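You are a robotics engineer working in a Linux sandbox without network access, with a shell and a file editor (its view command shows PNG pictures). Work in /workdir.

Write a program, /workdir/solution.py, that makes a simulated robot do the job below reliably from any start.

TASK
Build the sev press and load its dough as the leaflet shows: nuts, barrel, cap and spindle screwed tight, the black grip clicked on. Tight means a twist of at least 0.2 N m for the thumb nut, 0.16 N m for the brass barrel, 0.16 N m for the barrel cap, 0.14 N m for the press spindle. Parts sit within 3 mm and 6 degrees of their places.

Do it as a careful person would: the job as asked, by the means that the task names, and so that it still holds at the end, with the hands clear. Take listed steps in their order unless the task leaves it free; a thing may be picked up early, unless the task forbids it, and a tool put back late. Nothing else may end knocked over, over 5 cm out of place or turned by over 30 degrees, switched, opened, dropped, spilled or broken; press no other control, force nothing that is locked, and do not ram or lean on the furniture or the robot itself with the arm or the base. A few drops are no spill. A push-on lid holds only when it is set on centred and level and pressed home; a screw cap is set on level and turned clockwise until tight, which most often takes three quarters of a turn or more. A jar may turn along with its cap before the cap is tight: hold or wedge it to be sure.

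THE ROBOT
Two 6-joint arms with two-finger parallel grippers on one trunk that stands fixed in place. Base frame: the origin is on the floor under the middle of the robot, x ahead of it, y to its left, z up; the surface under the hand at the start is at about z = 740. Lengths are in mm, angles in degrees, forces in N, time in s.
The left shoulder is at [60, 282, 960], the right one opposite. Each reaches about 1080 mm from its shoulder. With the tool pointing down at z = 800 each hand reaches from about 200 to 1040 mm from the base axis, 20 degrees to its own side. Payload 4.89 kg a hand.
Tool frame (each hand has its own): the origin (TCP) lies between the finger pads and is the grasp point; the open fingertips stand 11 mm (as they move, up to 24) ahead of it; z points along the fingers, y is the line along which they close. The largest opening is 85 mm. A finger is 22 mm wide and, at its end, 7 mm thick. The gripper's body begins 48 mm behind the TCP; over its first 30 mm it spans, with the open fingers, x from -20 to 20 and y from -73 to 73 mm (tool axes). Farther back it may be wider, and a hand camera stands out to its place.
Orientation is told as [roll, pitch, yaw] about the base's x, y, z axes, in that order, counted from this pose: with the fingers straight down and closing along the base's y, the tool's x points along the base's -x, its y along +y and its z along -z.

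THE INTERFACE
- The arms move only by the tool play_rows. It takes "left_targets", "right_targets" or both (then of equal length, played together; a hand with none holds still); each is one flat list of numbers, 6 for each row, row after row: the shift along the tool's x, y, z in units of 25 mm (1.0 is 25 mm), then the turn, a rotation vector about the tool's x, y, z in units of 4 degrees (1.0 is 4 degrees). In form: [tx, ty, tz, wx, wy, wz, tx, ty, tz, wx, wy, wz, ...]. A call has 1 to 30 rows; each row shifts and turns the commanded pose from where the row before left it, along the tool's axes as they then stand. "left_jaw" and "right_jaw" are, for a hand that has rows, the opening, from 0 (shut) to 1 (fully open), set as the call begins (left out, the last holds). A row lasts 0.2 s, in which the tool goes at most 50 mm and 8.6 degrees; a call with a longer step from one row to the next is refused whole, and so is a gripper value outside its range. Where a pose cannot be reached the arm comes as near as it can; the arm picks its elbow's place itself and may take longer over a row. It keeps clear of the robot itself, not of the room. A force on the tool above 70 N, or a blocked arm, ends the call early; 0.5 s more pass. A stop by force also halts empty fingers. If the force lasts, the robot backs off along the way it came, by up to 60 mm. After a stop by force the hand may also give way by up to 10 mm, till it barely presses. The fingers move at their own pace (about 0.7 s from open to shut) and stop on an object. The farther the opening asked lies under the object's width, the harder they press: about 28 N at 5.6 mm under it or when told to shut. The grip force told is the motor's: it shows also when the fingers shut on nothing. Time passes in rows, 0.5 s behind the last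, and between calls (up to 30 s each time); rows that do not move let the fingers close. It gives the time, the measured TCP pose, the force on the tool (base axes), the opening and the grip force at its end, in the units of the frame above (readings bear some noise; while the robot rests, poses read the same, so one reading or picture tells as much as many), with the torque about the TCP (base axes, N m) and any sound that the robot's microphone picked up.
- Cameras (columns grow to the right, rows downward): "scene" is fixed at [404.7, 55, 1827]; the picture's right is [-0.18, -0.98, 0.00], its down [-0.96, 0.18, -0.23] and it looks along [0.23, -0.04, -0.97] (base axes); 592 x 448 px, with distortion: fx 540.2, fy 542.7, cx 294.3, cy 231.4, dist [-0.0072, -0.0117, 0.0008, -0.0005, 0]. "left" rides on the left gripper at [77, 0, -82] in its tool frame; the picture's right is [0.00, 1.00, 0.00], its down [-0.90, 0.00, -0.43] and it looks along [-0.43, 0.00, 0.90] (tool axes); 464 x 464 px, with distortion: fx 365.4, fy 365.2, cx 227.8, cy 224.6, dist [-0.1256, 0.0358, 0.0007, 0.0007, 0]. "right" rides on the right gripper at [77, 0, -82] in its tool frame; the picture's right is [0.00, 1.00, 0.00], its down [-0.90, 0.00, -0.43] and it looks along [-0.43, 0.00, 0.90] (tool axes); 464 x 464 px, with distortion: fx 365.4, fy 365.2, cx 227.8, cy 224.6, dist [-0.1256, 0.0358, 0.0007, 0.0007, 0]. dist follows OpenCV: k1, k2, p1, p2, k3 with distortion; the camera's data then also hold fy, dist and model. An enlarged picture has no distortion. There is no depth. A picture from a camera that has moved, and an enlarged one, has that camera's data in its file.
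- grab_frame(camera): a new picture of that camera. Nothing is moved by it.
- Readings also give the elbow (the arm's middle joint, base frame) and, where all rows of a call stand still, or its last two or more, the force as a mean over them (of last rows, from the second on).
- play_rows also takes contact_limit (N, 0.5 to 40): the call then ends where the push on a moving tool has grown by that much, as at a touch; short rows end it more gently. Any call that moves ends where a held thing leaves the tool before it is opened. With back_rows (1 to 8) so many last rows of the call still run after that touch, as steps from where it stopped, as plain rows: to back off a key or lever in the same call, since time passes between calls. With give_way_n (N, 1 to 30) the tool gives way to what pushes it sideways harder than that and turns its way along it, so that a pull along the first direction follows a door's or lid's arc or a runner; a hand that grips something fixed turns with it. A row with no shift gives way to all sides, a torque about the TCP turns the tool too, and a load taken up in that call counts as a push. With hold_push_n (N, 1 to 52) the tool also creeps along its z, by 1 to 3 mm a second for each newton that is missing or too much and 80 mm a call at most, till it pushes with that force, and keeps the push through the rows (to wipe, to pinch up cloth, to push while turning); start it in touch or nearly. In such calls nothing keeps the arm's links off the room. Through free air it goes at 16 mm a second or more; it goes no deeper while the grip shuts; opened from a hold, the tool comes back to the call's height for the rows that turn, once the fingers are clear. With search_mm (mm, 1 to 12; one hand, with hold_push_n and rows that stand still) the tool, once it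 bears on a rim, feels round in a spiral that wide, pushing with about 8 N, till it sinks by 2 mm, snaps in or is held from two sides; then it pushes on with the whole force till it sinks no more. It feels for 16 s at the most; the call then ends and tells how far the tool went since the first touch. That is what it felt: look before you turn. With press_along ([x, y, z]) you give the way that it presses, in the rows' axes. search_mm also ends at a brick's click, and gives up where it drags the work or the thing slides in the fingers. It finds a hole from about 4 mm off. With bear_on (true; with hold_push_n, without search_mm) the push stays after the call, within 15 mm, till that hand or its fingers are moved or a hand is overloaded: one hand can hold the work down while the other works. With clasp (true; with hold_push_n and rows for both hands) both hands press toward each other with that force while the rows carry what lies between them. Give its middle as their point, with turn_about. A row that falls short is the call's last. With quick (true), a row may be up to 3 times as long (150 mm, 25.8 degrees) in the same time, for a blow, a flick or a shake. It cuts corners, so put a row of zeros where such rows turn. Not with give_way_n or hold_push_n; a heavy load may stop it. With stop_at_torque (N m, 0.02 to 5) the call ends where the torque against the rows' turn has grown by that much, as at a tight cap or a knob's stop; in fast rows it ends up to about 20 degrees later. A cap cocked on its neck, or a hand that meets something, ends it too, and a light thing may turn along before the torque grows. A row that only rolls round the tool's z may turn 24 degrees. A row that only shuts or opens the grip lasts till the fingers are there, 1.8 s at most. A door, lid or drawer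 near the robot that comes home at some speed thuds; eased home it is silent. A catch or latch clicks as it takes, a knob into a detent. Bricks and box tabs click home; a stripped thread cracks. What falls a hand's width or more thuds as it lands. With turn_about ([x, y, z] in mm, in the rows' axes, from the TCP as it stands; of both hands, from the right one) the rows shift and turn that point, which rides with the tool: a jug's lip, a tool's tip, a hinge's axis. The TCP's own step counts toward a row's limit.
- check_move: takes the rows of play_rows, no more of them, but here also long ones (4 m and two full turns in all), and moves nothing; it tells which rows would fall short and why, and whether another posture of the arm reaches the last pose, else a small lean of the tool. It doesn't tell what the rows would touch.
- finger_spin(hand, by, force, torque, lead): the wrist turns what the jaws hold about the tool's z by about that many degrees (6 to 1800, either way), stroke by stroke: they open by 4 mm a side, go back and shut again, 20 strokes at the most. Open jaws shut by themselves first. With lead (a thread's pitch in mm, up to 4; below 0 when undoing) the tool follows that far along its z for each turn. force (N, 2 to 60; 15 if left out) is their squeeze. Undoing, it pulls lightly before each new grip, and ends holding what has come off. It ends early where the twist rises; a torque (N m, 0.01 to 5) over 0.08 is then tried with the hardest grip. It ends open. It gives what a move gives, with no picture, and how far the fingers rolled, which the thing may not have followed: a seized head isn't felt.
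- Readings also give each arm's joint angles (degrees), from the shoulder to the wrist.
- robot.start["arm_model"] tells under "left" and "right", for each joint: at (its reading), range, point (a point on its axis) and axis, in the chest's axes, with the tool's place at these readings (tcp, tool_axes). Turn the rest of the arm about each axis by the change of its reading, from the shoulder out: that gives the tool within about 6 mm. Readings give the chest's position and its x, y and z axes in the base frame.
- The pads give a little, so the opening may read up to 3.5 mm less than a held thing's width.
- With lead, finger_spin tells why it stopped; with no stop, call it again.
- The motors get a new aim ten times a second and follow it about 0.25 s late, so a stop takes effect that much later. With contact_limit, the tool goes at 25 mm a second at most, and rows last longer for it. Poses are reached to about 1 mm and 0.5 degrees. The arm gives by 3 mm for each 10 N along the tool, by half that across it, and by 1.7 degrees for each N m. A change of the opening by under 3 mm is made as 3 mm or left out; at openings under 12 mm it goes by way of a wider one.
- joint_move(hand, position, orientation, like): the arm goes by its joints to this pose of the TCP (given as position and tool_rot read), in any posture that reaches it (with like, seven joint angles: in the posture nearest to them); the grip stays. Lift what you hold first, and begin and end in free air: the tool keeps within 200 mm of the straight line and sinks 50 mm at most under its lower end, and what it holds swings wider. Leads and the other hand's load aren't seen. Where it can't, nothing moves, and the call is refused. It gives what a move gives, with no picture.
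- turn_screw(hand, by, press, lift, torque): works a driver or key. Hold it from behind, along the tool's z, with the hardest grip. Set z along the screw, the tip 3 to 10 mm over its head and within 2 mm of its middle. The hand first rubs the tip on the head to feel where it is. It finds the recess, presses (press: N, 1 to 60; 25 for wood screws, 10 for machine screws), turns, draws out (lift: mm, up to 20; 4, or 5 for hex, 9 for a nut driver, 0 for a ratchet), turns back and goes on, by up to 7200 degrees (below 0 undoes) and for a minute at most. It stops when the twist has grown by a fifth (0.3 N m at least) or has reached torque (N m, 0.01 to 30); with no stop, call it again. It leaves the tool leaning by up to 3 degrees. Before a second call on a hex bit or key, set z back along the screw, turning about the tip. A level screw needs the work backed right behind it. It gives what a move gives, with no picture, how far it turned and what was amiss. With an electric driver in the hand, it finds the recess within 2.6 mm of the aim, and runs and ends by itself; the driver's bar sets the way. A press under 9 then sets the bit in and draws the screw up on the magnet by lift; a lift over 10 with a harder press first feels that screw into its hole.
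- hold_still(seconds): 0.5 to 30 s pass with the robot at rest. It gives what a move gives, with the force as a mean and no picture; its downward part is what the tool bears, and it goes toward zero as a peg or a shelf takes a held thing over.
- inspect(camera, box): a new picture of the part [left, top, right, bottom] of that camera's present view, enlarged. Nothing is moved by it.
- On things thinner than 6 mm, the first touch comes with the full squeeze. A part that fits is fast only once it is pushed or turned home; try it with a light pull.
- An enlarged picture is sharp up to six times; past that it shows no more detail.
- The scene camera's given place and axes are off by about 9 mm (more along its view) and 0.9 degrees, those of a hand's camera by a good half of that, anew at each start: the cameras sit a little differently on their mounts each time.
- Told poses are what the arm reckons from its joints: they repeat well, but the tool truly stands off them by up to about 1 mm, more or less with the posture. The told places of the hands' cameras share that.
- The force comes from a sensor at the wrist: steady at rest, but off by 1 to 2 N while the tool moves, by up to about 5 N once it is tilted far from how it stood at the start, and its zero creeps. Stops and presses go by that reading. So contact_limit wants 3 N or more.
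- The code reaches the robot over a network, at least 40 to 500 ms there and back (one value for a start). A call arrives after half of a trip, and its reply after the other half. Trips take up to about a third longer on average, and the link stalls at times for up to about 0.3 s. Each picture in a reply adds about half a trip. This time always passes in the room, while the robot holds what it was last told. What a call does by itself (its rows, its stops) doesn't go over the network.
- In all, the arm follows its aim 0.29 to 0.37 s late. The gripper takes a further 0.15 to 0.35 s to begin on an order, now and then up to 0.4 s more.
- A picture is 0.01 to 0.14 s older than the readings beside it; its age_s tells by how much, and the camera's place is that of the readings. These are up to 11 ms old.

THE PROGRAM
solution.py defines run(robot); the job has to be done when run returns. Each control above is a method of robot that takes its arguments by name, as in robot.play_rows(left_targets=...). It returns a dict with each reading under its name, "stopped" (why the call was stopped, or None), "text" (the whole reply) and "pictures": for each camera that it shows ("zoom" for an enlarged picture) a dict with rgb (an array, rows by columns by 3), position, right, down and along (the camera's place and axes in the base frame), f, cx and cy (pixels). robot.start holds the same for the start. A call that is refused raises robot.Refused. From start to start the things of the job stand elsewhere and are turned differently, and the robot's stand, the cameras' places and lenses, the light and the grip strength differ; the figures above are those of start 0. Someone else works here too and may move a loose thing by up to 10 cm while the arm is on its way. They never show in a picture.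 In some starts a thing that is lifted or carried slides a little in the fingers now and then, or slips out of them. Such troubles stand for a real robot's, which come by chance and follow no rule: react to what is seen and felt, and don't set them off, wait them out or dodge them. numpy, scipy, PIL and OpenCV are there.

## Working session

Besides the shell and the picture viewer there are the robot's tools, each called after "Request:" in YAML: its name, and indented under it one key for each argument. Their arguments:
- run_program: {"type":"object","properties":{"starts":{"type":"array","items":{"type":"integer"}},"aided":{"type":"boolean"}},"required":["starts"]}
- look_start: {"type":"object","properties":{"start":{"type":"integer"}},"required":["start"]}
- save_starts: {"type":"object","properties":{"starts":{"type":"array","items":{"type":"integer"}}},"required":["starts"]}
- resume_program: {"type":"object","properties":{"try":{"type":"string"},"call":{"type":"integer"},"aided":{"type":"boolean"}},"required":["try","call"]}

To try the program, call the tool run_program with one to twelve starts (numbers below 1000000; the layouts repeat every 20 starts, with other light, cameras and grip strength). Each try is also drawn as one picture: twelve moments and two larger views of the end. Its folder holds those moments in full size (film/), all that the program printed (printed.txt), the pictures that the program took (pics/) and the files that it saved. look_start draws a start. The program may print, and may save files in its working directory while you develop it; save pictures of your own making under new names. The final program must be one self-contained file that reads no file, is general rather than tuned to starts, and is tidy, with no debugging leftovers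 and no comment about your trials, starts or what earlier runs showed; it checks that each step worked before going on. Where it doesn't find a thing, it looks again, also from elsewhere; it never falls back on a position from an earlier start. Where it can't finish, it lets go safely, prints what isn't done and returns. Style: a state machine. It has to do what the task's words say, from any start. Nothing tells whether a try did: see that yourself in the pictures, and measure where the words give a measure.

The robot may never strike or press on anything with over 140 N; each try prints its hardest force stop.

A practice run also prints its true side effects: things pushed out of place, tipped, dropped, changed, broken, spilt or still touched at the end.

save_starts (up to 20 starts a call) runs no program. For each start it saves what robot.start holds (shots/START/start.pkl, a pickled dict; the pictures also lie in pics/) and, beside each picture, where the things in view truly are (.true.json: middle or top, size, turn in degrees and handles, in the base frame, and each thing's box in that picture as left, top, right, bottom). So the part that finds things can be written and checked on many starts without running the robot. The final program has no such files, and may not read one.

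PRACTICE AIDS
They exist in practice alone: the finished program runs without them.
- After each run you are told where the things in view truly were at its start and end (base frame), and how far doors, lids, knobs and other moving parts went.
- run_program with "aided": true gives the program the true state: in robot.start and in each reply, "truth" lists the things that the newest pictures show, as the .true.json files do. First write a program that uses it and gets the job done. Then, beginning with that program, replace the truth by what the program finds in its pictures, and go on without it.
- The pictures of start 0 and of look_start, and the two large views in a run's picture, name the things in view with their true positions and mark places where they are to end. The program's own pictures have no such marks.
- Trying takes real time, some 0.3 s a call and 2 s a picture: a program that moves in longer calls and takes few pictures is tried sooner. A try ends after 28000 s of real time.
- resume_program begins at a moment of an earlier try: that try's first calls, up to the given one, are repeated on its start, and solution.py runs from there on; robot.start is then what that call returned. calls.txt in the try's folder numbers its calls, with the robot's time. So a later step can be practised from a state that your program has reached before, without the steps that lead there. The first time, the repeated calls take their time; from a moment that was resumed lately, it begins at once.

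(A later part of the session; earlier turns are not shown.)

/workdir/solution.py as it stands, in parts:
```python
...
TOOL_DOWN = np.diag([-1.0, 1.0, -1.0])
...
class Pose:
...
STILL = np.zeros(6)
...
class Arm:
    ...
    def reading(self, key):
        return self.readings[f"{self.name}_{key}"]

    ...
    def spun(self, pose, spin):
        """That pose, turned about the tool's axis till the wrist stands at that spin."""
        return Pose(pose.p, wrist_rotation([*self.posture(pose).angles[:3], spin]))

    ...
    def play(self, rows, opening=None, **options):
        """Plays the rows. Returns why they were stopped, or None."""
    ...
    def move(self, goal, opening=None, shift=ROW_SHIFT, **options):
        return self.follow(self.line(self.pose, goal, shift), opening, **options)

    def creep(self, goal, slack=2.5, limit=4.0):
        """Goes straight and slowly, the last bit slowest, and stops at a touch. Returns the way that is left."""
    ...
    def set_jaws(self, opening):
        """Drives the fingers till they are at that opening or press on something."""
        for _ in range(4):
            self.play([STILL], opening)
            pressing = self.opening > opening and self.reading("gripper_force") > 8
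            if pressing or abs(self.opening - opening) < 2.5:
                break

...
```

Request:
run_program:
  starts: [0,1,2,3,6,10,12,13,14,15,16,19]
  aided: true

```text
start 0: the program ran to its end; ended at 256 s after 151 calls; force stops 0; side effects: sev dough broken; picture: runs/028_start0/film.png
truly, at the start (base frame, mm): press base middle [744.0, 36.0, 774.0], turned -112.0 degrees; catch dish middle [752.0, 244.0, 761.0], turned 102.0 degrees; leg sleeve middle [673.0, 207.0, 770.0], turned -170.0 degrees; leg sleeve middle [630.0, 314.0, 770.0], turned 122.0 degrees; leg sleeve middle [666.0, 318.0, 770.0], turned 6.0 degrees; three-armed cradle middle [806.0, 393.0, 763.0], turned -150.0 degrees; steel die middle [635.0, -145.0, 755.0], turned -90.0 degrees; dough roll middle [721.0, -237.0, 768.0], turned 71.0 degrees; white piston middle [725.0, -145.0, 760.0], turned -90.0 degrees; thumb nut middle [625.0, 190.0, 756.0], turned -90.0 degrees; thumb nut middle [625.0, 250.0, 756.0], turned -90.0 degrees; thumb nut middle [581.0, 402.0, 752.0], turned 87.0 degrees; brass barrel middle [818.0, -330.0, 782.0], turned -13.0 degrees; barrel cap middle [640.0, -215.0, 759.0], turned -172.0 degrees; press spindle middle [842.0, -136.0, 760.0], turned -86.0 degrees; black hand grip middle [628.0, -291.0, 762.0], turned 83.0 degrees
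truly, at the end (base frame, mm): press base middle [744.0, 36.0, 774.0], turned -112.0 degrees; catch dish middle [752.0, 244.0, 761.0], turned 102.0 degrees; leg sleeve middle [673.0, 207.0, 770.0], turned -170.0 degrees; leg sleeve middle [630.0, 314.0, 770.0], turned 122.0 degrees; leg sleeve middle [666.0, 318.0, 770.0], turned 6.0 degrees; three-armed cradle middle [806.0, 393.0, 763.0], turned -150.0 degrees; steel die middle [635.0, -145.0, 755.0], turned -90.0 degrees; dough roll middle [720.0, -237.0, 768.0], turned 76.0 degrees; white piston middle [725.0, -145.0, 760.0], turned -90.0 degrees; thumb nut middle [625.0, 190.0, 756.0], turned -90.0 degrees; thumb nut middle [625.0, 250.0, 756.0], turned -90.0 degrees; thumb nut middle [581.0, 402.0, 752.0], turned 87.0 degrees; brass barrel middle [818.0, -330.0, 782.0], turned -13.0 degrees; barrel cap middle [640.0, -215.0, 759.0], turned -172.0 degrees; press spindle middle [840.0, -136.0, 760.0], turned -139.0 degrees; black hand grip middle [628.0, -291.0, 762.0], turned 83.0 degrees
ORDER 32 from 41

start 1: the program ran to its end; ended at 229 s after 151 calls; force stops 0; side effects: sev dough broken; picture: runs/028_start1/film.png
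truly, at the start (base frame, mm): press base middle [753.0, 146.0, 774.0], turned -88.0 degrees; catch dish middle [815.0, 310.0, 761.0], turned -90.0 degrees; leg sleeve middle [683.0, 310.0, 770.0], turned 170.0 degrees; leg sleeve middle [720.0, 323.0, 770.0], turned 148.0 degrees; leg sleeve middle [847.0, 374.0, 770.0], turned -102.0 degrees; three-armed cradle middle [691.0, 516.0, 756.0], turned -12.0 degrees; steel die middle [611.0, -56.0, 755.0], turned -47.0 degrees; dough roll middle [747.0, -254.0, 768.0], turned 178.0 degrees; white piston middle [725.0, -45.0, 760.0], turned -90.0 degrees; thumb nut middle [613.0, 246.0, 752.0], turned 4.0 degrees; thumb nut middle [625.0, 350.0, 756.0], turned -90.0 degrees; thumb nut middle [625.0, 410.0, 756.0], turned -90.0 degrees; brass barrel middle [875.0, -158.0, 780.0], turned -134.0 degrees; barrel cap middle [651.0, -148.0, 759.0], turned 88.0 degrees; press spindle middle [854.0, -31.0, 759.0], turned -21.0 degrees; black hand grip middle [460.0, -164.0, 753.0], turned 49.0 degrees
truly, at the end (base frame, mm): press base middle [753.0, 146.0, 774.0], turned -88.0 degrees; catch dish middle [815.0, 310.0, 761.0], turned -90.0 degrees; leg sleeve middle [683.0, 310.0, 770.0], turned 170.0 degrees; leg sleeve middle [720.0, 323.0, 770.0], turned 148.0 degrees; leg sleeve middle [847.0, 374.0, 770.0], turned -102.0 degrees; three-armed cradle middle [691.0, 516.0, 756.0], turned -12.0 degrees; steel die middle [611.0, -56.0, 755.0], turned -47.0 degrees; dough roll middle [747.0, -255.0, 768.0], turned -180.0 degrees; white piston middle [725.0, -45.0, 760.0], turned -90.0 degrees; thumb nut middle [613.0, 246.0, 752.0], turned 4.0 degrees; thumb nut middle [625.0, 350.0, 756.0], turned -90.0 degrees; thumb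 nut middle [625.0, 410.0, 756.0], turned -90.0 degrees; brass barrel middle [875.0, -158.0, 780.0], turned -134.0 degrees; barrel cap middle [651.0, -148.0, 759.0], turned 88.0 degrees; press spindle middle [854.0, -31.0, 760.0], turned -22.0 degrees; black hand grip middle [460.0, -164.0, 753.0], turned 49.0 degrees
ORDER 32 from 41

start 2: the program ran to its end; ended at 201 s after 151 calls; force stops 0; side effects: none; picture: runs/028_start2/film.png
truly, at the start (base frame, mm): press base middle [638.0, 153.0, 774.0], turned -87.0 degrees; catch dish middle [692.0, 313.0, 761.0], turned 34.0 degrees; leg sleeve middle [587.0, 284.0, 770.0], turned -89.0 degrees; leg sleeve middle [558.0, 456.0, 770.0], turned 138.0 degrees; leg sleeve middle [614.0, 436.0, 770.0], turned 21.0 degrees; three-armed cradle middle [722.0, 470.0, 760.0], turned -114.0 degrees; steel die middle [490.0, -24.0, 753.0], turned -50.0 degrees; dough roll middle [609.0, -247.0, 768.0], turned 87.0 degrees; white piston middle [606.0, -44.0, 760.0], turned 139.0 degrees; thumb nut middle [527.0, 282.0, 756.0], turned -89.0 degrees; thumb nut middle [526.0, 342.0, 756.0], turned -89.0 degrees; thumb nut middle [514.0, 434.0, 756.0], turned -53.0 degrees; brass barrel middle [685.0, -227.0, 782.0], turned -153.0 degrees; barrel cap middle [540.0, -135.0, 759.0], turned -90.0 degrees; press spindle middle [720.0, -45.0, 783.0], turned -90.0 degrees; black hand grip middle [380.0, -166.0, 753.0], turned 109.0 degrees
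truly, at the end (base frame, mm): press base middle [638.0, 153.0, 774.0], turned -87.0 degrees; catch dish middle [692.0, 313.0, 761.0], turned 34.0 degrees; leg sleeve middle [587.0, 284.0, 770.0], turned -89.0 degrees; leg sleeve middle [558.0, 456.0, 770.0], turned 138.0 degrees; leg sleeve middle [614.0, 436.0, 770.0], turned 21.0 degrees; three-armed cradle middle [722.0, 470.0, 760.0], turned -114.0 degrees; steel die middle [488.0, -24.0, 753.0], turned -49.0 degrees; dough roll middle [609.0, -248.0, 768.0], turned 85.0 degrees; white piston middle [606.0, -44.0, 760.0], turned 139.0 degrees; thumb nut middle [527.0, 282.0, 756.0], turned -89.0 degrees; thumb nut middle [526.0, 342.0, 756.0], turned -89.0 degrees; thumb nut middle [514.0, 434.0, 756.0], turned -53.0 degrees; brass barrel middle [685.0, -227.0, 782.0], turned -153.0 degrees; barrel cap middle [540.0, -135.0, 759.0], turned -90.0 degrees; press spindle middle [720.0, -45.0, 783.0], turned -90.0 degrees; black hand grip middle [380.0, -166.0, 753.0], turned 109.0 degrees
ORDER 32 from 52

start 3: the program ran to its end; ended at 228 s after 151 calls; force stops 0; side effects: none; picture: runs/028_start3/film.png
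truly, at the start (base frame, mm): press base middle [688.0, 155.0, 774.0], turned -4.0 degrees; catch dish middle [736.0, 317.0, 761.0], turned 144.0 degrees; leg sleeve middle [635.0, 290.0, 770.0], turned -90.0 degrees; leg sleeve middle [661.0, 507.0, 770.0], turned -95.0 degrees; leg sleeve middle [614.0, 392.0, 770.0], turned 154.0 degrees; three-armed cradle middle [772.0, 473.0, 762.0], turned 114.0 degrees; steel die middle [540.0, -27.0, 754.0], turned 51.0 degrees; dough roll middle [761.0, -155.0, 768.0], turned -171.0 degrees; white piston middle [624.0, -25.0, 760.0], turned -10.0 degrees; thumb nut middle [575.0, 290.0, 756.0], turned -90.0 degrees; thumb nut middle [575.0, 350.0, 756.0], turned -90.0 degrees; thumb nut middle [575.0, 410.0, 756.0], turned -90.0 degrees; brass barrel middle [783.0, -228.0, 782.0], turned 78.0 degrees; barrel cap middle [577.0, -120.0, 759.0], turned 65.0 degrees; press spindle middle [703.0, -289.0, 750.0], turned -89.0 degrees; black hand grip middle [449.0, -247.0, 753.0], turned -105.0 degrees
truly, at the end (base frame, mm): press base middle [688.0, 155.0, 774.0], turned -4.0 degrees; catch dish middle [736.0, 317.0, 761.0], turned 144.0 degrees; leg sleeve middle [635.0, 290.0, 770.0], turned -90.0 degrees; leg sleeve middle [661.0, 507.0, 770.0], turned -95.0 degrees; leg sleeve middle [614.0, 392.0, 770.0], turned 154.0 degrees; three-armed cradle middle [772.0, 473.0, 762.0], turned 114.0 degrees; steel die middle [539.0, -27.0, 753.0], turned 51.0 degrees; dough roll middle [761.0, -156.0, 768.0], turned -168.0 degrees; white piston middle [624.0, -25.0, 760.0], turned -10.0 degrees; thumb nut middle [575.0, 290.0, 756.0], turned -90.0 degrees; thumb nut middle [575.0, 350.0, 756.0], turned -90.0 degrees; thumb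 nut middle [575.0, 410.0, 756.0], turned -90.0 degrees; brass barrel middle [783.0, -228.0, 782.0], turned 78.0 degrees; barrel cap middle [577.0, -120.0, 759.0], turned 65.0 degrees; press spindle middle [703.0, -289.0, 750.0], turned -89.0 degrees; black hand grip middle [449.0, -247.0, 753.0], turned -105.0 degrees
ORDER 31 from 41

start 6: the program ran to its end; ended at 186 s after 151 calls; force stops 0; side effects: sev dough broken; picture: runs/028_start6/film.png
truly, at the start (base frame, mm): press base middle [739.0, 143.0, 774.0], turned -18.0 degrees; catch dish middle [815.0, 310.0, 761.0], turned -90.0 degrees; leg sleeve middle [748.0, 562.0, 748.0], turned 1.0 degrees; leg sleeve middle [711.0, 390.0, 770.0], turned -10.0 degrees; leg sleeve middle [702.0, 513.0, 770.0], turned -75.0 degrees; three-armed cradle middle [795.0, 445.0, 764.0], turned -90.0 degrees; steel die middle [635.0, -45.0, 755.0], turned -90.0 degrees; dough roll middle [775.0, -256.0, 768.0], turned 59.0 degrees; white piston middle [725.0, -45.0, 760.0], turned -90.0 degrees; thumb nut middle [625.0, 290.0, 756.0], turned -90.0 degrees; thumb nut middle [625.0, 350.0, 756.0], turned -90.0 degrees; thumb nut middle [627.0, 476.0, 756.0], turned 118.0 degrees; brass barrel middle [809.0, -137.0, 782.0], turned -84.0 degrees; barrel cap middle [640.0, -135.0, 759.0], turned -90.0 degrees; press spindle middle [827.0, 60.0, 751.0], turned -61.0 degrees; black hand grip middle [547.0, -140.0, 753.0], turned -28.0 degrees
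truly, at the end (base frame, mm): press base middle [739.0, 143.0, 774.0], turned -18.0 degrees; catch dish middle [815.0, 310.0, 761.0], turned -90.0 degrees; leg sleeve middle [748.0, 562.0, 748.0], turned 1.0 degrees; leg sleeve middle [711.0, 390.0, 770.0], turned -10.0 degrees; leg sleeve middle [702.0, 513.0, 770.0], turned -75.0 degrees; three-armed cradle middle [795.0, 445.0, 764.0], turned -90.0 degrees; steel die middle [635.0, -45.0, 755.0], turned -90.0 degrees; dough roll middle [774.0, -253.0, 768.0], turned 58.0 degrees; white piston middle [725.0, -45.0, 760.0], turned -90.0 degrees; thumb nut middle [625.0, 290.0, 756.0], turned -90.0 degrees; thumb nut middle [625.0, 350.0, 756.0], turned -90.0 degrees; thumb nut middle [627.0, 476.0, 756.0], turned 118.0 degrees; brass barrel middle [809.0, -137.0, 782.0], turned -84.0 degrees; barrel cap middle [640.0, -135.0, 759.0], turned -90.0 degrees; press spindle middle [827.0, 60.0, 751.0], turned -61.0 degrees; black hand grip middle [547.0, -140.0, 753.0], turned -28.0 degrees
ORDER 31 from 41

start 10: the program ran to its end; ended at 176 s after 151 calls; force stops 0; side effects: none; picture: runs/028_start10/film.png
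truly, at the start (base frame, mm): press base middle [750.0, 98.0, 774.0], turned -87.0 degrees; catch dish middle [815.0, 260.0, 761.0], turned -90.0 degrees; leg sleeve middle [676.0, 255.0, 770.0], turned 160.0 degrees; leg sleeve middle [750.0, 267.0, 770.0], turned 38.0 degrees; leg sleeve middle [678.0, 301.0, 770.0], turned 94.0 degrees; three-armed cradle middle [824.0, 412.0, 761.0], turned -128.0 degrees; steel die middle [604.0, -97.0, 755.0], turned -38.0 degrees; dough roll middle [909.0, -182.0, 759.0], turned -88.0 degrees; white piston middle [803.0, -37.0, 756.0], turned 17.0 degrees; thumb nut middle [625.0, 240.0, 756.0], turned -90.0 degrees; thumb nut middle [625.0, 300.0, 756.0], turned -90.0 degrees; thumb nut middle [625.0, 342.0, 756.0], turned -21.0 degrees; brass barrel middle [676.0, -263.0, 782.0], turned 87.0 degrees; barrel cap middle [640.0, -185.0, 759.0], turned -90.0 degrees; press spindle middle [767.0, -96.0, 760.0], turned 36.0 degrees; black hand grip middle [561.0, -223.0, 753.0], turned 88.0 degrees
truly, at the end (base frame, mm): press base middle [750.0, 98.0, 774.0], turned -87.0 degrees; catch dish middle [815.0, 260.0, 761.0], turned -90.0 degrees; leg sleeve middle [676.0, 255.0, 770.0], turned 160.0 degrees; leg sleeve middle [750.0, 267.0, 770.0], turned 38.0 degrees; leg sleeve middle [678.0, 301.0, 770.0], turned 94.0 degrees; three-armed cradle middle [824.0, 412.0, 761.0], turned -128.0 degrees; steel die middle [604.0, -97.0, 755.0], turned -38.0 degrees; dough roll middle [910.0, -183.0, 759.0], turned -88.0 degrees; white piston middle [803.0, -37.0, 756.0], turned 17.0 degrees; thumb nut middle [625.0, 240.0, 756.0], turned -90.0 degrees; thumb nut middle [625.0, 300.0, 756.0], turned -90.0 degrees; thumb nut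 middle [625.0, 342.0, 756.0], turned -21.0 degrees; brass barrel middle [676.0, -263.0, 782.0], turned 87.0 degrees; barrel cap middle [640.0, -185.0, 759.0], turned -90.0 degrees; press spindle middle [767.0, -96.0, 760.0], turned 36.0 degrees; black hand grip middle [561.0, -223.0, 753.0], turned 88.0 degrees
ORDER 33 from 41

start 12: the program ran to its end; ended at 201 s after 151 calls; force stops 0; side effects: none; picture: runs/028_start12/film.png
truly, at the start (base frame, mm): press base middle [616.0, 105.0, 774.0], turned -96.0 degrees; catch dish middle [715.0, 260.0, 761.0], turned -90.0 degrees; leg sleeve middle [636.0, 255.0, 770.0], turned -94.0 degrees; leg sleeve middle [585.0, 295.0, 770.0], turned -90.0 degrees; leg sleeve middle [550.0, 392.0, 770.0], turned 124.0 degrees; three-armed cradle middle [722.0, 445.0, 762.0], turned 1.0 degrees; steel die middle [489.0, -107.0, 753.0], turned 141.0 degrees; dough roll middle [549.0, -296.0, 768.0], turned -26.0 degrees; white piston middle [625.0, -95.0, 760.0], turned -90.0 degrees; thumb nut middle [525.0, 240.0, 756.0], turned -90.0 degrees; thumb nut middle [525.0, 300.0, 756.0], turned -90.0 degrees; thumb nut middle [498.0, 401.0, 756.0], turned 28.0 degrees; brass barrel middle [732.0, -301.0, 782.0], turned -168.0 degrees; barrel cap middle [540.0, -185.0, 759.0], turned -90.0 degrees; press spindle middle [720.0, -95.0, 783.0], turned -90.0 degrees; black hand grip middle [430.0, -203.0, 753.0], turned -75.0 degrees
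truly, at the end (base frame, mm): press base middle [616.0, 105.0, 774.0], turned -96.0 degrees; catch dish middle [715.0, 260.0, 761.0], turned -90.0 degrees; leg sleeve middle [636.0, 255.0, 770.0], turned -94.0 degrees; leg sleeve middle [585.0, 295.0, 770.0], turned -90.0 degrees; leg sleeve middle [550.0, 392.0, 770.0], turned 124.0 degrees; three-armed cradle middle [722.0, 445.0, 762.0], turned 1.0 degrees; steel die middle [488.0, -107.0, 753.0], turned 141.0 degrees; dough roll middle [549.0, -297.0, 768.0], turned -24.0 degrees; white piston middle [625.0, -95.0, 760.0], turned -90.0 degrees; thumb nut middle [525.0, 240.0, 756.0], turned -90.0 degrees; thumb nut middle [525.0, 300.0, 756.0], turned -90.0 degrees; thumb nut middle [498.0, 401.0, 756.0], turned 28.0 degrees; brass barrel middle [732.0, -301.0, 782.0], turned -168.0 degrees; barrel cap middle [540.0, -185.0, 759.0], turned -90.0 degrees; press spindle middle [720.0, -95.0, 783.0], turned -90.0 degrees; black hand grip middle [430.0, -203.0, 753.0], turned -75.0 degrees
ORDER 32 from 52

start 13: the program ran to its end; ended at 195 s after 151 calls; force stops 0; side effects: none; picture: runs/028_start13/film.png
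truly, at the start (base frame, mm): press base middle [675.0, 2.0, 774.0], turned -94.0 degrees; catch dish middle [765.0, 210.0, 761.0], turned -90.0 degrees; leg sleeve middle [664.0, 192.0, 770.0], turned 177.0 degrees; leg sleeve middle [587.0, 366.0, 770.0], turned -172.0 degrees; leg sleeve middle [639.0, 383.0, 770.0], turned 113.0 degrees; three-armed cradle middle [753.0, 364.0, 763.0], turned -136.0 degrees; steel die middle [585.0, -145.0, 755.0], turned -90.0 degrees; dough roll middle [744.0, -348.0, 768.0], turned 124.0 degrees; white piston middle [675.0, -145.0, 760.0], turned -90.0 degrees; thumb nut middle [600.0, 209.0, 756.0], turned -4.0 degrees; thumb nut middle [575.0, 250.0, 756.0], turned -90.0 degrees; thumb nut middle [575.0, 310.0, 756.0], turned -90.0 degrees; brass barrel middle [801.0, -240.0, 782.0], turned 73.0 degrees; barrel cap middle [601.0, -221.0, 759.0], turned -69.0 degrees; press spindle middle [749.0, -134.0, 759.0], turned 5.0 degrees; black hand grip middle [536.0, -344.0, 759.0], turned 145.0 degrees
truly, at the end (base frame, mm): press base middle [675.0, 2.0, 774.0], turned -94.0 degrees; catch dish middle [765.0, 210.0, 761.0], turned -90.0 degrees; leg sleeve middle [664.0, 192.0, 770.0], turned 177.0 degrees; leg sleeve middle [587.0, 366.0, 770.0], turned -172.0 degrees; leg sleeve middle [639.0, 383.0, 770.0], turned 113.0 degrees; three-armed cradle middle [753.0, 364.0, 763.0], turned -136.0 degrees; steel die middle [585.0, -145.0, 755.0], turned -90.0 degrees; dough roll middle [744.0, -349.0, 768.0], turned 127.0 degrees; white piston middle [675.0, -145.0, 760.0], turned -90.0 degrees; thumb nut middle [600.0, 209.0, 756.0], turned -4.0 degrees; thumb nut middle [575.0, 250.0, 756.0], turned -90.0 degrees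; thumb nut middle [575.0, 310.0, 756.0], turned -90.0 degrees; brass barrel middle [801.0, -240.0, 782.0], turned 73.0 degrees; barrel cap middle [601.0, -221.0, 759.0], turned -69.0 degrees; press spindle middle [749.0, -134.0, 759.0], turned 5.0 degrees; black hand grip middle [536.0, -344.0, 759.0], turned 147.0 degrees
ORDER 34.5 from 41

start 14: the program ran to its end; ended at 184 s after 151 calls; force stops 0; side effects: sev dough broken; picture: runs/028_start14/film.png
truly, at the start (base frame, mm): press base middle [619.0, 5.0, 774.0], turned -94.0 degrees; catch dish middle [715.0, 160.0, 761.0], turned -90.0 degrees; leg sleeve middle [629.0, 158.0, 770.0], turned -52.0 degrees; leg sleeve middle [598.0, 334.0, 770.0], turned -86.0 degrees; leg sleeve middle [584.0, 283.0, 770.0], turned -148.0 degrees; three-armed cradle middle [727.0, 337.0, 761.0], turned 82.0 degrees; steel die middle [488.0, -173.0, 753.0], turned -17.0 degrees; dough roll middle [643.0, -313.0, 768.0], turned -111.0 degrees; white piston middle [550.0, -428.0, 758.0], turned 84.0 degrees; thumb nut middle [525.0, 140.0, 756.0], turned -90.0 degrees; thumb nut middle [525.0, 200.0, 756.0], turned -90.0 degrees; thumb nut middle [501.0, 334.0, 756.0], turned 135.0 degrees; brass barrel middle [778.0, -320.0, 779.0], turned 11.0 degrees; barrel cap middle [540.0, -285.0, 759.0], turned -90.0 degrees; press spindle middle [738.0, -156.0, 754.0], turned 34.0 degrees; black hand grip middle [406.0, -321.0, 753.0], turned 16.0 degrees
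truly, at the end (base frame, mm): press base middle [619.0, 5.0, 774.0], turned -94.0 degrees; catch dish middle [715.0, 160.0, 761.0], turned -90.0 degrees; leg sleeve middle [629.0, 158.0, 770.0], turned -52.0 degrees; leg sleeve middle [598.0, 334.0, 770.0], turned -86.0 degrees; leg sleeve middle [584.0, 283.0, 770.0], turned -148.0 degrees; three-armed cradle middle [727.0, 337.0, 761.0], turned 82.0 degrees; steel die middle [487.0, -173.0, 753.0], turned -17.0 degrees; dough roll middle [643.0, -312.0, 768.0], turned -105.0 degrees; white piston middle [550.0, -429.0, 757.0], turned 84.0 degrees; thumb nut middle [525.0, 140.0, 756.0], turned -90.0 degrees; thumb nut middle [525.0, 200.0, 756.0], turned -90.0 degrees; thumb nut middle [501.0, 334.0, 756.0], turned 135.0 degrees; brass barrel middle [778.0, -320.0, 779.0], turned 11.0 degrees; barrel cap middle [540.0, -285.0, 759.0], turned -90.0 degrees; press spindle middle [738.0, -156.0, 754.0], turned 30.0 degrees; black hand grip middle [406.0, -321.0, 753.0], turned 16.0 degrees
ORDER 31 from 52

start 15: the program ran to its end; ended at 235 s after 151 calls; force stops 0; side effects: none; picture: runs/028_start15/film.png
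truly, at the start (base frame, mm): press base middle [708.0, 114.0, 774.0], turned -91.0 degrees; catch dish middle [765.0, 260.0, 761.0], turned -90.0 degrees; leg sleeve middle [652.0, 245.0, 770.0], turned -168.0 degrees; leg sleeve middle [614.0, 439.0, 770.0], turned -152.0 degrees; leg sleeve middle [589.0, 394.0, 770.0], turned -176.0 degrees; three-armed cradle middle [794.0, 415.0, 759.0], turned 18.0 degrees; steel die middle [548.0, -88.0, 755.0], turned -1.0 degrees; dough roll middle [752.0, -204.0, 768.0], turned -110.0 degrees; white piston middle [675.0, -95.0, 760.0], turned -90.0 degrees; thumb nut middle [586.0, 222.0, 756.0], turned 44.0 degrees; thumb nut middle [575.0, 300.0, 756.0], turned -90.0 degrees; thumb nut middle [517.0, 379.0, 747.0], turned 64.0 degrees; brass barrel middle [772.0, -299.0, 782.0], turned 179.0 degrees; barrel cap middle [565.0, -190.0, 759.0], turned 169.0 degrees; press spindle middle [610.0, -56.0, 757.0], turned 76.0 degrees; black hand grip middle [450.0, -230.0, 753.0], turned 11.0 degrees
truly, at the end (base frame, mm): press base middle [708.0, 114.0, 774.0], turned -91.0 degrees; catch dish middle [765.0, 260.0, 761.0], turned -90.0 degrees; leg sleeve middle [652.0, 245.0, 770.0], turned -168.0 degrees; leg sleeve middle [614.0, 439.0, 770.0], turned -152.0 degrees; leg sleeve middle [589.0, 394.0, 770.0], turned -176.0 degrees; three-armed cradle middle [794.0, 415.0, 759.0], turned 18.0 degrees; steel die middle [548.0, -88.0, 755.0], turned -1.0 degrees; dough roll middle [752.0, -205.0, 768.0], turned -109.0 degrees; white piston middle [675.0, -95.0, 760.0], turned -90.0 degrees; thumb nut middle [586.0, 222.0, 756.0], turned 44.0 degrees; thumb nut middle [575.0, 300.0, 756.0], turned -90.0 degrees;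 thumb nut middle [517.0, 379.0, 747.0], turned 64.0 degrees; brass barrel middle [772.0, -299.0, 782.0], turned 179.0 degrees; barrel cap middle [565.0, -190.0, 759.0], turned 169.0 degrees; press spindle middle [612.0, -55.0, 756.0], turned 47.0 degrees; black hand grip middle [450.0, -230.0, 753.0], turned 11.0 degrees
ORDER 34.5 from 41

start 16: the program ran to its end; ended at 187 s after 151 calls; force stops 0; side effects: none; picture: runs/028_start16/film.png
truly, at the start (base frame, mm): press base middle [703.0, 129.0, 774.0], turned 90.0 degrees; catch dish middle [654.0, 494.0, 761.0], turned -97.0 degrees; leg sleeve middle [695.0, 559.0, 748.0], turned 3.0 degrees; leg sleeve middle [823.0, 497.0, 770.0], turned 52.0 degrees; leg sleeve middle [674.0, 365.0, 770.0], turned 75.0 degrees; three-armed cradle middle [780.0, 399.0, 764.0], turned 1.0 degrees; steel die middle [635.0, -45.0, 755.0], turned -90.0 degrees; dough roll middle [717.0, -255.0, 768.0], turned -173.0 degrees; white piston middle [725.0, -45.0, 760.0], turned -90.0 degrees; thumb nut middle [625.0, 290.0, 756.0], turned -90.0 degrees; thumb nut middle [625.0, 350.0, 756.0], turned -90.0 degrees; thumb nut middle [587.0, 424.0, 752.0], turned 9.0 degrees; brass barrel middle [752.0, -135.0, 782.0], turned -61.0 degrees; barrel cap middle [663.0, -155.0, 759.0], turned -10.0 degrees; press spindle middle [845.0, 2.0, 754.0], turned 81.0 degrees; black hand grip middle [551.0, -256.0, 753.0], turned -38.0 degrees
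truly, at the end (base frame, mm): press base middle [703.0, 129.0, 774.0], turned 90.0 degrees; catch dish middle [654.0, 494.0, 761.0], turned -97.0 degrees; leg sleeve middle [695.0, 559.0, 748.0], turned 3.0 degrees; leg sleeve middle [823.0, 497.0, 770.0], turned 52.0 degrees; leg sleeve middle [674.0, 365.0, 770.0], turned 75.0 degrees; three-armed cradle middle [780.0, 399.0, 764.0], turned 1.0 degrees; steel die middle [635.0, -45.0, 755.0], turned -90.0 degrees; dough roll middle [717.0, -254.0, 768.0], turned -174.0 degrees; white piston middle [725.0, -45.0, 760.0], turned -90.0 degrees; thumb nut middle [625.0, 290.0, 756.0], turned -90.0 degrees; thumb nut middle [625.0, 350.0, 756.0], turned -90.0 degrees; thumb nut middle [587.0, 424.0, 752.0], turned 9.0 degrees; brass barrel middle [752.0, -135.0, 782.0], turned -61.0 degrees; barrel cap middle [663.0, -155.0, 759.0], turned -10.0 degrees; press spindle middle [845.0, 2.0, 754.0], turned 88.0 degrees; black hand grip middle [551.0, -256.0, 753.0], turned -38.0 degrees
ORDER 33 from 41

start 19: the program ran to its end; ended at 206 s after 151 calls; force stops 0; side effects: none; picture: runs/028_start19/film.png
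truly, at the start (base frame, mm): press base middle [738.0, -40.0, 774.0], turned -80.0 degrees; catch dish middle [815.0, 160.0, 761.0], turned -90.0 degrees; leg sleeve middle [723.0, 147.0, 770.0], turned -158.0 degrees; leg sleeve middle [748.0, 220.0, 770.0], turned 81.0 degrees; leg sleeve middle [647.0, 333.0, 770.0], turned -164.0 degrees; three-armed cradle middle [823.0, 350.0, 762.0], turned -173.0 degrees; steel die middle [658.0, -207.0, 755.0], turned 111.0 degrees; dough roll middle [807.0, -371.0, 768.0], turned 46.0 degrees; white piston middle [725.0, -195.0, 760.0], turned -90.0 degrees; thumb nut middle [621.0, 119.0, 756.0], turned 21.0 degrees; thumb nut middle [625.0, 200.0, 756.0], turned -90.0 degrees; thumb nut middle [625.0, 260.0, 756.0], turned -90.0 degrees; brass barrel middle [729.0, -322.0, 782.0], turned 102.0 degrees; barrel cap middle [640.0, -285.0, 759.0], turned -90.0 degrees; press spindle middle [796.0, -200.0, 759.0], turned 151.0 degrees; black hand grip middle [522.0, -388.0, 753.0], turned -19.0 degrees
truly, at the end (base frame, mm): press base middle [738.0, -40.0, 774.0], turned -80.0 degrees; catch dish middle [815.0, 160.0, 761.0], turned -90.0 degrees; leg sleeve middle [723.0, 147.0, 770.0], turned -158.0 degrees; leg sleeve middle [748.0, 220.0, 770.0], turned 81.0 degrees; leg sleeve middle [647.0, 333.0, 770.0], turned -164.0 degrees; three-armed cradle middle [823.0, 350.0, 762.0], turned -173.0 degrees; steel die middle [658.0, -207.0, 755.0], turned 111.0 degrees; dough roll middle [807.0, -369.0, 768.0], turned 47.0 degrees; white piston middle [725.0, -195.0, 760.0], turned -90.0 degrees; thumb nut middle [621.0, 119.0, 756.0], turned 21.0 degrees; thumb nut middle [625.0, 200.0, 756.0], turned -90.0 degrees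; thumb nut middle [625.0, 260.0, 756.0], turned -90.0 degrees; brass barrel middle [729.0, -322.0, 782.0], turned 102.0 degrees; barrel cap middle [640.0, -285.0, 759.0], turned -90.0 degrees; press spindle middle [796.0, -200.0, 760.0], turned 150.0 degrees; black hand grip middle [522.0, -388.0, 753.0], turned -19.0 degrees
ORDER 31 from 52
```

```bash
cd /workdir; for i in 0 1 2 3 4 5 6 7 8 9 10 11; do cat v/lock$i/out.txt; done
```

```text
ORDER 32 from 41 yaw 178.0
31.0/21.5>34.6/6.1! 32.8/3.1>32.8/2.4 32.8/1.8>32.8/2.2 33.1/3.0>33.1/2.4 33.1/2.7>33.1/2.6 33.1/3.2>33.1/2.8 33.1/3.3>33.1/3.2 33.1/4.4>33.1/3.6 33.1/3.9>33.1/4.0 30.2/19.5>34.9/2.6! 32.8/3.5>32.8/3.3 33.8/1.2!>41.8/0.1! 32.8/2.2>32.8/2.2 32.8/3.0>32.8/2.8 32.8/2.9>32.8/2.5 32.8/2.4>32.8/2.9 33.1/2.7>33.1/3.3 33.1/2.9>33.5/3.2 33.5/2.7>33.5/3.2 30.2/20.7>34.6/3.5! 33.1/1.4!>41.8/0.0 32.8/2.1>32.8/2.4 32.8/2.1>32.8/1.9 33.1/1.6!>34.6/5.6! 32.8/2.5>32.8/1.7 32.4/2.4>32.4/2.3 32.0/1.7>32.0/2.7 32.8/1.6>32.8/1.7 32.4/2.5>32.4/1.8 32.0/2.3>32.0/2.0 32.8/1.8>32.8/2.2 32.4/2.2>32.8/2.3 32.0/2.0>32.0/1.9 32.4/1.3>32.4/1.2 32.8/1.5!>32.8/1.5 32.8/1.9>32.8/1.6
ORDER 32 from 52 yaw 87.0
34.0/3.5>34.0/3.9 33.5/3.1>34.0/3.9 33.5/3.8>33.5/4.6 34.5/3.5>34.5/3.6 34.0/3.6>34.0/3.8 33.5/4.1>33.5/3.5 33.5/4.0>33.5/4.0 34.0/3.9>34.0/3.9 33.5/3.9>33.5/3.9 34.0/4.1>34.0/4.1 33.5/4.1>33.5/4.0 34.0/4.0>34.0/4.1 33.5/3.4>33.5/3.6 34.5/3.7>34.5/3.2 34.0/3.8>34.0/4.7 33.5/3.8>33.5/3.5 34.5/2.8>34.5/3.7 34.0/3.2>34.0/3.5 33.5/4.0>34.0/3.7 33.5/4.3>33.5/4.0 34.0/3.4>34.0/3.5 33.5/4.4>33.5/4.5 33.5/4.1>33.5/4.3 34.0/4.4>34.0/4.1 34.0/4.2>34.0/3.7 33.5/3.4>33.5/2.8 34.0/3.7>34.0/3.5 34.0/4.2>34.0/4.2 33.5/3.8>33.5/3.9 34.0/3.8>34.5/3.1 34.0/4.0>34.0/3.4 34.0/3.7>34.0/3.5 33.5/4.3>33.5/3.5 34.0/4.0>34.5/3.7 34.0/3.8>34.0/3.6 33.5/3.4>33.5/3.4
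ORDER 31 from 41 yaw -171.0
32.8/5.2>32.8/5.6 32.8/6.4>32.4/5.5 32.8/4.0>32.8/3.9 32.4/12.6>32.4/4.2! 32.8/4.2>32.8/3.8 32.4/4.3>32.4/4.6 32.4/4.1>32.8/3.7 32.4/4.5>32.4/4.5 32.4/4.9>32.4/4.5 32.4/4.9>32.4/4.8 32.4/4.6>32.4/5.2 32.8/4.6>32.8/5.0 32.8/4.8>32.8/4.6 32.4/5.2>32.4/5.5 32.8/5.0>32.8/5.7 32.8/5.2>32.8/5.5 32.4/5.1>32.4/5.7 32.8/4.8>32.8/5.4 33.2/6.1>33.2/5.2 33.2/4.9>33.2/5.2 32.4/5.8>32.4/5.1 32.4/5.5>32.4/5.1 32.4/4.9>32.4/4.4 32.0/5.0>32.0/4.6 32.8/3.7>32.8/4.4 32.4/4.8>32.4/4.3 32.4/3.9>32.4/3.8 32.0/4.8>32.0/4.9 32.4/3.8>32.8/3.9 32.8/3.2>32.8/4.1 32.0/4.3>32.0/4.6 32.8/4.3>32.8/4.3 32.8/3.4>33.2/4.1 31.2/9.0>34.0/6.8! 32.8/4.5>32.8/4.1 32.8/4.8>32.8/4.5
ORDER 33 from 41 yaw -88.0
33.2/0.2>33.2/0.4 33.2/0.2>33.2/0.4 33.2/0.1>33.2/0.6 33.5/0.3>33.5/0.1 33.5/0.1>33.5/0.1 33.5/0.0>33.5/0.2 33.5/0.4>33.5/0.8 32.8/0.1>32.8/0.6 33.2/0.5>33.2/0.4 33.2/0.0>33.2/0.1 33.2/0.1>33.2/0.0 33.2/0.1>33.2/0.2 33.2/0.0>33.2/0.0 33.2/0.0>33.2/0.0 33.2/0.1>33.2/0.1 33.2/0.0>33.2/0.1 33.2/0.1>33.2/0.0 33.2/0.0>33.2/0.0 33.2/0.0>33.2/0.1 33.2/0.0>33.2/0.0 33.2/0.0>33.2/0.0 33.2/0.1>33.2/0.0 33.2/0.1>33.2/0.1 33.2/0.1>33.2/0.1 33.2/0.2>33.2/0.0 33.2/0.1>33.2/0.0 33.5/0.1>33.5/0.1 33.5/0.5>33.5/0.0 33.5/0.0>33.5/0.1 32.8/0.1>32.8/0.3 32.8/0.2>32.8/0.7 32.8/0.5>32.8/0.2 33.2/0.3>33.2/0.3 33.2/0.7>33.2/0.4 33.2/0.0>33.2/0.5 33.2/0.3>33.2/0.3
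ORDER 34.5 from 41 yaw 124.0
35.2/2.5>35.2/2.6 35.2/2.4>35.2/2.3 35.2/1.5!>35.2/1.9 35.2/2.5>35.2/2.1 38.0/3.5!>35.2/1.9 35.2/2.1>35.2/2.1 35.6/1.9>35.6/1.8 35.6/2.0>35.6/2.0 35.2/2.3>35.2/2.5 35.2/2.3>35.2/2.2 35.6/1.4>35.6/1.7 35.6/2.2>35.6/2.1 35.2/1.9>35.2/2.2 35.2/1.7>35.2/2.5 41.2/2.2!>35.6/2.0 35.6/1.9>35.6/2.2 35.2/1.3>35.2/1.9 37.2/5.1!>34.8/6.5 35.6/2.3>35.6/2.3 35.2/2.0>35.2/1.7 31.2/16.0>36.4/4.8! 35.6/2.4>35.6/1.8 35.2/2.2>35.2/2.1 35.2/2.4>35.2/2.2 35.6/2.5>35.6/2.4 35.2/2.5>35.2/1.8 35.2/1.8>35.2/2.2 36.0/1.9>35.6/2.2 35.2/2.6>35.6/2.4 35.2/2.2>35.2/2.5 35.6/1.9!>35.6/1.4 35.6/2.8>35.6/2.7 35.2/2.8>35.2/2.3 35.2/2.6>35.2/2.4 35.6/1.6>35.6/2.3 35.6/1.9>35.6/2.4
ORDER 31 from 52 yaw 46.0
33.3/5.8>33.3/5.9 32.8/5.1>32.8/5.5 33.3/5.0>33.3/4.8 32.8/5.2>33.3/5.9 33.3/4.1>33.3/4.3 32.8/4.6>32.8/4.9 33.3/5.0>33.6/4.8 32.8/5.1>32.8/5.0 33.3/4.5>33.6/4.6 33.3/5.2>33.3/5.5 32.8/5.4>32.8/6.1 33.3/4.4>33.3/4.6 33.3/5.4>33.3/5.5 33.6/4.7>33.6/5.0 32.8/5.0>33.3/4.8 32.8/5.5>32.8/5.9 33.3/4.3>33.3/4.9 32.8/5.5>32.8/5.4 32.8/5.1>32.8/5.6 33.3/5.0>33.3/5.0 32.8/5.1>32.8/5.4 33.3/3.8>33.3/4.5 32.8/5.0>32.8/5.1 33.3/4.9>33.6/5.0 32.8/5.0>32.8/5.0 33.6/4.8>33.6/4.6 33.3/5.6>33.3/5.5 32.8/5.6>32.8/5.8 33.3/4.6>33.3/4.9 33.3/5.4>33.3/5.5 32.8/5.2>32.8/5.5 32.8/4.1>33.3/4.6 32.8/5.8>32.8/5.7 33.3/4.7>33.6/5.1 32.8/4.5>32.8/5.0 33.3/4.9>33.3/4.7
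ORDER 32 from 41 yaw 71.0
33.1/2.0!>32.9/1.4 32.4/2.6>32.9/1.8 31.9/1.4>31.9/2.0 32.9/1.1!>32.9/1.1 32.4/2.2>32.4/1.8 33.1/1.3!>33.1/1.5 32.4/1.6>32.4/1.7 33.1/3.3!>32.9/2.4 32.9/2.6>32.9/3.0 32.9/3.5>32.9/2.9 33.1/3.2>33.1/3.2 33.6/3.3!>36.0/0.0! 33.1/1.9!>33.1/0.6 32.9/1.6!>32.9/0.3 32.4/2.1>32.4/1.8 32.9/1.2!>33.1/1.0 32.9/1.8>32.9/2.4 33.1/0.6!>32.9/1.6 32.9/2.1>32.9/1.7 33.1/1.4!>32.9/1.2 32.4/1.7>32.4/1.4 31.6/2.8>31.6/1.9 31.9/1.9>31.6/1.8 33.1/0.1!>32.9/1.1 31.9/1.1>31.9/1.1 32.4/0.3!>32.9/0.3 32.4/1.1>32.4/0.7 32.4/0.9>32.4/0.6 31.9/0.0!>32.4/0.7 32.9/0.5>32.9/0.9 31.9/1.6>31.9/0.8 32.4/1.1>32.4/0.8 32.4/0.7>32.4/0.5 32.4/0.1>32.4/0.1 32.4/0.0>32.4/0.0 31.9/0.5>31.9/0.2
ORDER 32 from 52 yaw -26.0
34.1/4.2>34.1/3.8 34.1/3.9>34.1/4.2 33.5/4.7>34.1/4.6 34.1/4.0>34.1/3.9 34.1/3.7>34.1/4.0 34.1/4.5>34.1/4.1 33.5/4.0>33.5/3.6 33.5/4.4>33.5/4.5 34.1/3.9>34.1/3.5 33.5/4.3>33.5/3.6 34.1/3.9>34.1/3.6 34.1/4.4>34.1/4.1 33.5/4.1>33.5/4.4 33.5/4.1>33.5/4.3 34.5/3.7>34.5/3.4 34.1/4.6>34.1/4.3 33.5/3.8>33.5/3.6 34.1/3.9>34.1/3.7 34.1/4.0>34.1/4.2 33.5/4.0>33.5/3.9 33.5/4.2>33.5/3.5 34.1/3.6>34.1/4.3 33.5/4.4>33.5/3.7 33.5/4.0>33.5/3.7 34.1/4.0>34.1/4.0 33.5/4.2>33.5/3.7 34.1/3.6>34.1/3.6 34.1/4.4>34.1/3.7 34.1/3.0>34.1/4.2 34.5/2.9>34.5/3.2 34.1/4.1>34.1/4.0 34.1/4.7>34.1/4.1 34.1/3.9>34.1/4.3 33.5/3.1>33.5/3.9 33.5/4.1>33.5/3.9 34.1/3.8>34.1/4.0
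ORDER 31 from 41 yaw 59.0
33.3/5.6>33.3/5.8 32.7/4.0!>32.7/4.4 31.2/18.2>37.5/1.9! 32.4/4.4>32.4/3.9 32.4/2.9>32.4/2.7 32.4/5.3>32.7/6.7! 29.7/19.2>34.5/3.6! 31.5/8.4>34.5/7.8! 32.1/4.2>32.1/4.1 32.7/3.7>32.7/3.5 32.4/5.5>34.5/0.0! 33.6/5.1!>31.5/3.3 34.5/6.5!>34.5/0.3 34.8/0.2!>34.8/0.1 32.4/3.2>32.4/2.9 32.4/3.4>32.4/3.6 32.7/3.4>32.7/3.5 30.0/20.1>34.5/0.3! 30.3/20.7>33.6/5.5! 32.1/3.7>32.1/4.0 32.4/3.6>32.4/3.0 32.1/4.5>32.1/4.1 31.5/8.7>31.5/1.2! 32.4/3.6>32.4/3.5 32.1/3.9>32.1/3.8 32.1/2.8>32.4/2.9 32.4/3.4>32.4/2.5 32.1/4.5>41.1/0.1! 40.8/0.1!>32.1/3.0 32.1/2.5>32.1/2.3 32.1/2.5>32.1/2.1 32.1/2.7>32.1/1.5 32.1/2.7>31.5/1.8 32.1/2.8>32.1/2.4 40.8/0.2!>31.2/2.4 32.1/2.4>32.1/1.9
ORDER 33 from 41 yaw -173.0
33.8/4.4>35.6/5.4! 34.6/3.4>34.6/3.5 34.9/3.0>34.9/3.3 33.8/4.0>34.6/2.7 34.6/3.7>34.6/3.3 35.3/3.0>35.3/2.2 34.6/4.1>34.9/3.3 34.6/3.5>34.6/3.6 34.6/3.6>34.6/3.2 34.6/3.6>35.6/0.1! 34.6/3.1>34.6/2.5 34.9/3.2>34.9/2.8 34.6/3.6>33.8/3.7 34.6/2.9>34.6/2.7 34.6/3.6>34.6/2.5 34.6/3.3>34.6/3.5 34.6/3.5>34.6/3.2 34.9/3.5>34.9/2.5 34.9/3.1>34.9/3.2 34.6/3.5>34.6/3.3 34.6/2.9>34.6/3.0 34.6/3.4>34.6/3.2 34.6/3.6>34.6/3.2 34.6/2.3>34.6/3.1 33.8/3.2>33.8/3.6 34.9/3.3>34.9/3.4 34.6/4.0>33.8/3.2 33.8/7.3>35.3/4.1! 34.6/3.3>34.6/3.1 34.6/4.0>34.6/3.3 34.6/3.2>34.6/2.8 34.6/2.8>34.6/3.3 34.9/3.1>34.9/2.6 33.8/3.4>34.6/1.5! 34.6/3.2>34.6/2.8 34.6/3.9>34.6/3.2
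ORDER 34.5 from 41 yaw -110.0
35.1/2.2>35.1/2.8 34.3/3.0>34.3/3.3 38.0/1.5!>35.1/1.9 34.8/3.4>34.8/3.0 35.1/2.4>35.6/2.2 34.8/2.2>35.1/2.3 35.1/2.8!>35.1/2.1 35.1/2.5>35.1/2.2 35.1/0.0!>35.1/1.1 34.8/1.6>34.8/1.3 35.1/1.6>35.1/1.4 30.7/20.1>34.8/1.0! 44.5/0.1!>35.1/0.8 31.2/20.8>34.8/1.7! 35.1/1.2>35.1/1.0 34.1/2.0>34.1/2.3 43.2/1.4!>34.8/0.8 35.1/1.6>35.1/1.0 44.5/0.0!>35.1/1.3 35.1/0.8!>34.8/1.2 34.8/1.5!>34.8/1.9 35.6/1.9>35.1/1.5! 34.8/1.4!>34.8/1.7 35.1/1.3>35.1/1.5 34.8/2.5>35.1/2.0 35.1/2.2!>35.1/1.8 34.8/0.9!>34.8/1.5 35.1/1.3>35.1/1.3 35.1/0.1!>35.1/0.6 34.8/0.0!>35.1/1.1 34.8/0.0!>35.1/0.7 34.8/0.0!>35.1/0.6 35.6/0.0>35.6/0.5 34.8/0.9>34.8/1.0 34.8/0.2>34.8/1.1 35.1/0.8>35.1/0.3
ORDER 31 from 52 yaw -111.0
32.8/4.7>32.8/5.2 32.0/1.0!>32.8/4.9 32.5/2.6!>31.7/1.1! 30.7/2.6>30.7/2.5 31.2/2.3>31.2/2.0 28.1/23.8>32.0/0.6! 31.7/1.7>31.7/2.0 30.7/3.6>30.7/3.3 31.7/3.6>31.7/3.3 32.5/3.2>32.5/3.2 32.0/3.7>32.0/3.4 32.5/4.6>32.5/4.2 32.8/4.6>32.8/4.3 32.8/5.0>32.8/4.8 32.0/5.6>32.0/6.1 32.8/6.1>32.8/6.0 33.3/5.2>33.3/5.4 32.8/5.9>32.8/5.7 32.8/4.9>32.8/4.7 32.5/5.1>32.5/5.9 32.8/5.1>32.8/4.4 32.5/4.2>32.5/3.4 32.5/3.2>31.2/10.9 32.0/3.0>32.0/3.7 31.7/2.9>31.7/3.1 31.2/2.8>31.2/2.5 32.0/1.1>32.0/2.0 31.2/1.5>31.2/2.2 31.7/1.7>31.7/1.6 31.2/2.2>31.2/2.0 31.7/1.4>31.7/1.7 30.7/2.5>30.7/2.3 31.7/2.5>31.7/1.7 30.7/18.9>32.5/4.1! 31.7/1.8>31.7/2.0 31.2/3.9>31.2/3.6
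```

```bash
cd /workdir; rm -rf v/lock*; cat > exp/e14.py <<'EOF'
import os, random
def run(robot):
    rd=dict(robot.start)
    T=[t for t in robot.start['truth'] if 'dough' in t['name']][0]
    c=np.array(T['centre'],float)
    arm=Arm(robot,'right' if c[1]<0 else 'left',rd)
    rng=random.Random(1)
    def at(h,spin,d=(0,0)): return arm.spun(Pose([c[0]+d[0],c[1]+d[1],749+h],TOOL_DOWN),spin)
    arm.move(at(270,0));arm.move(at(125,-70));arm.move(at(90,-70),52);arm.set_jaws(52);arm.creep(at(49,-70))
    text=f'DOUGH {c}\n'
    for k,(order,pre,how) in enumerate(((34.5,52,'still'),(34.5,52,'moving'),(33.5,52,'still'),(34.5,60,'still'))):
        out=[]
        for n in range(14):
            arm.move(at(49,-70+45*k+rng.uniform(-5,5),(rng.uniform(-.6,.6),rng.uniform(-.6,.6))),pre)
            if abs(arm.opening-pre)>1.5: arm.set_jaws(pre)
            rows=[STILL] if how=='still' else [np.array([0,0,-0.1,0,0,0])]*5
            s=arm.play(rows,order);a=(arm.opening,arm.reading('gripper_force'))
            s2=arm.play([STILL]*2);b=(arm.opening,arm.reading('gripper_force'))
            out.append(f"{a[0]}/{a[1]}{'!' if s else ''}>{b[0]}/{b[1]}{'!' if s2 else ''}")
            arm.set_jaws(pre)
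        text+=f'{order} from {pre} {how}: '+' '.join(out)+'\n'
    open(f'/workdir/v/dough_{int(c[0])}_{int(c[1])}.txt','w').write(text)
    arm.move(at(125,arm.spin),shift=12)
EOF
cat src/[a-d]_*.py exp/e14.py > solution.py; python -c "import runpy;runpy.run_path('solution.py')"
```

```text
(no output)
```

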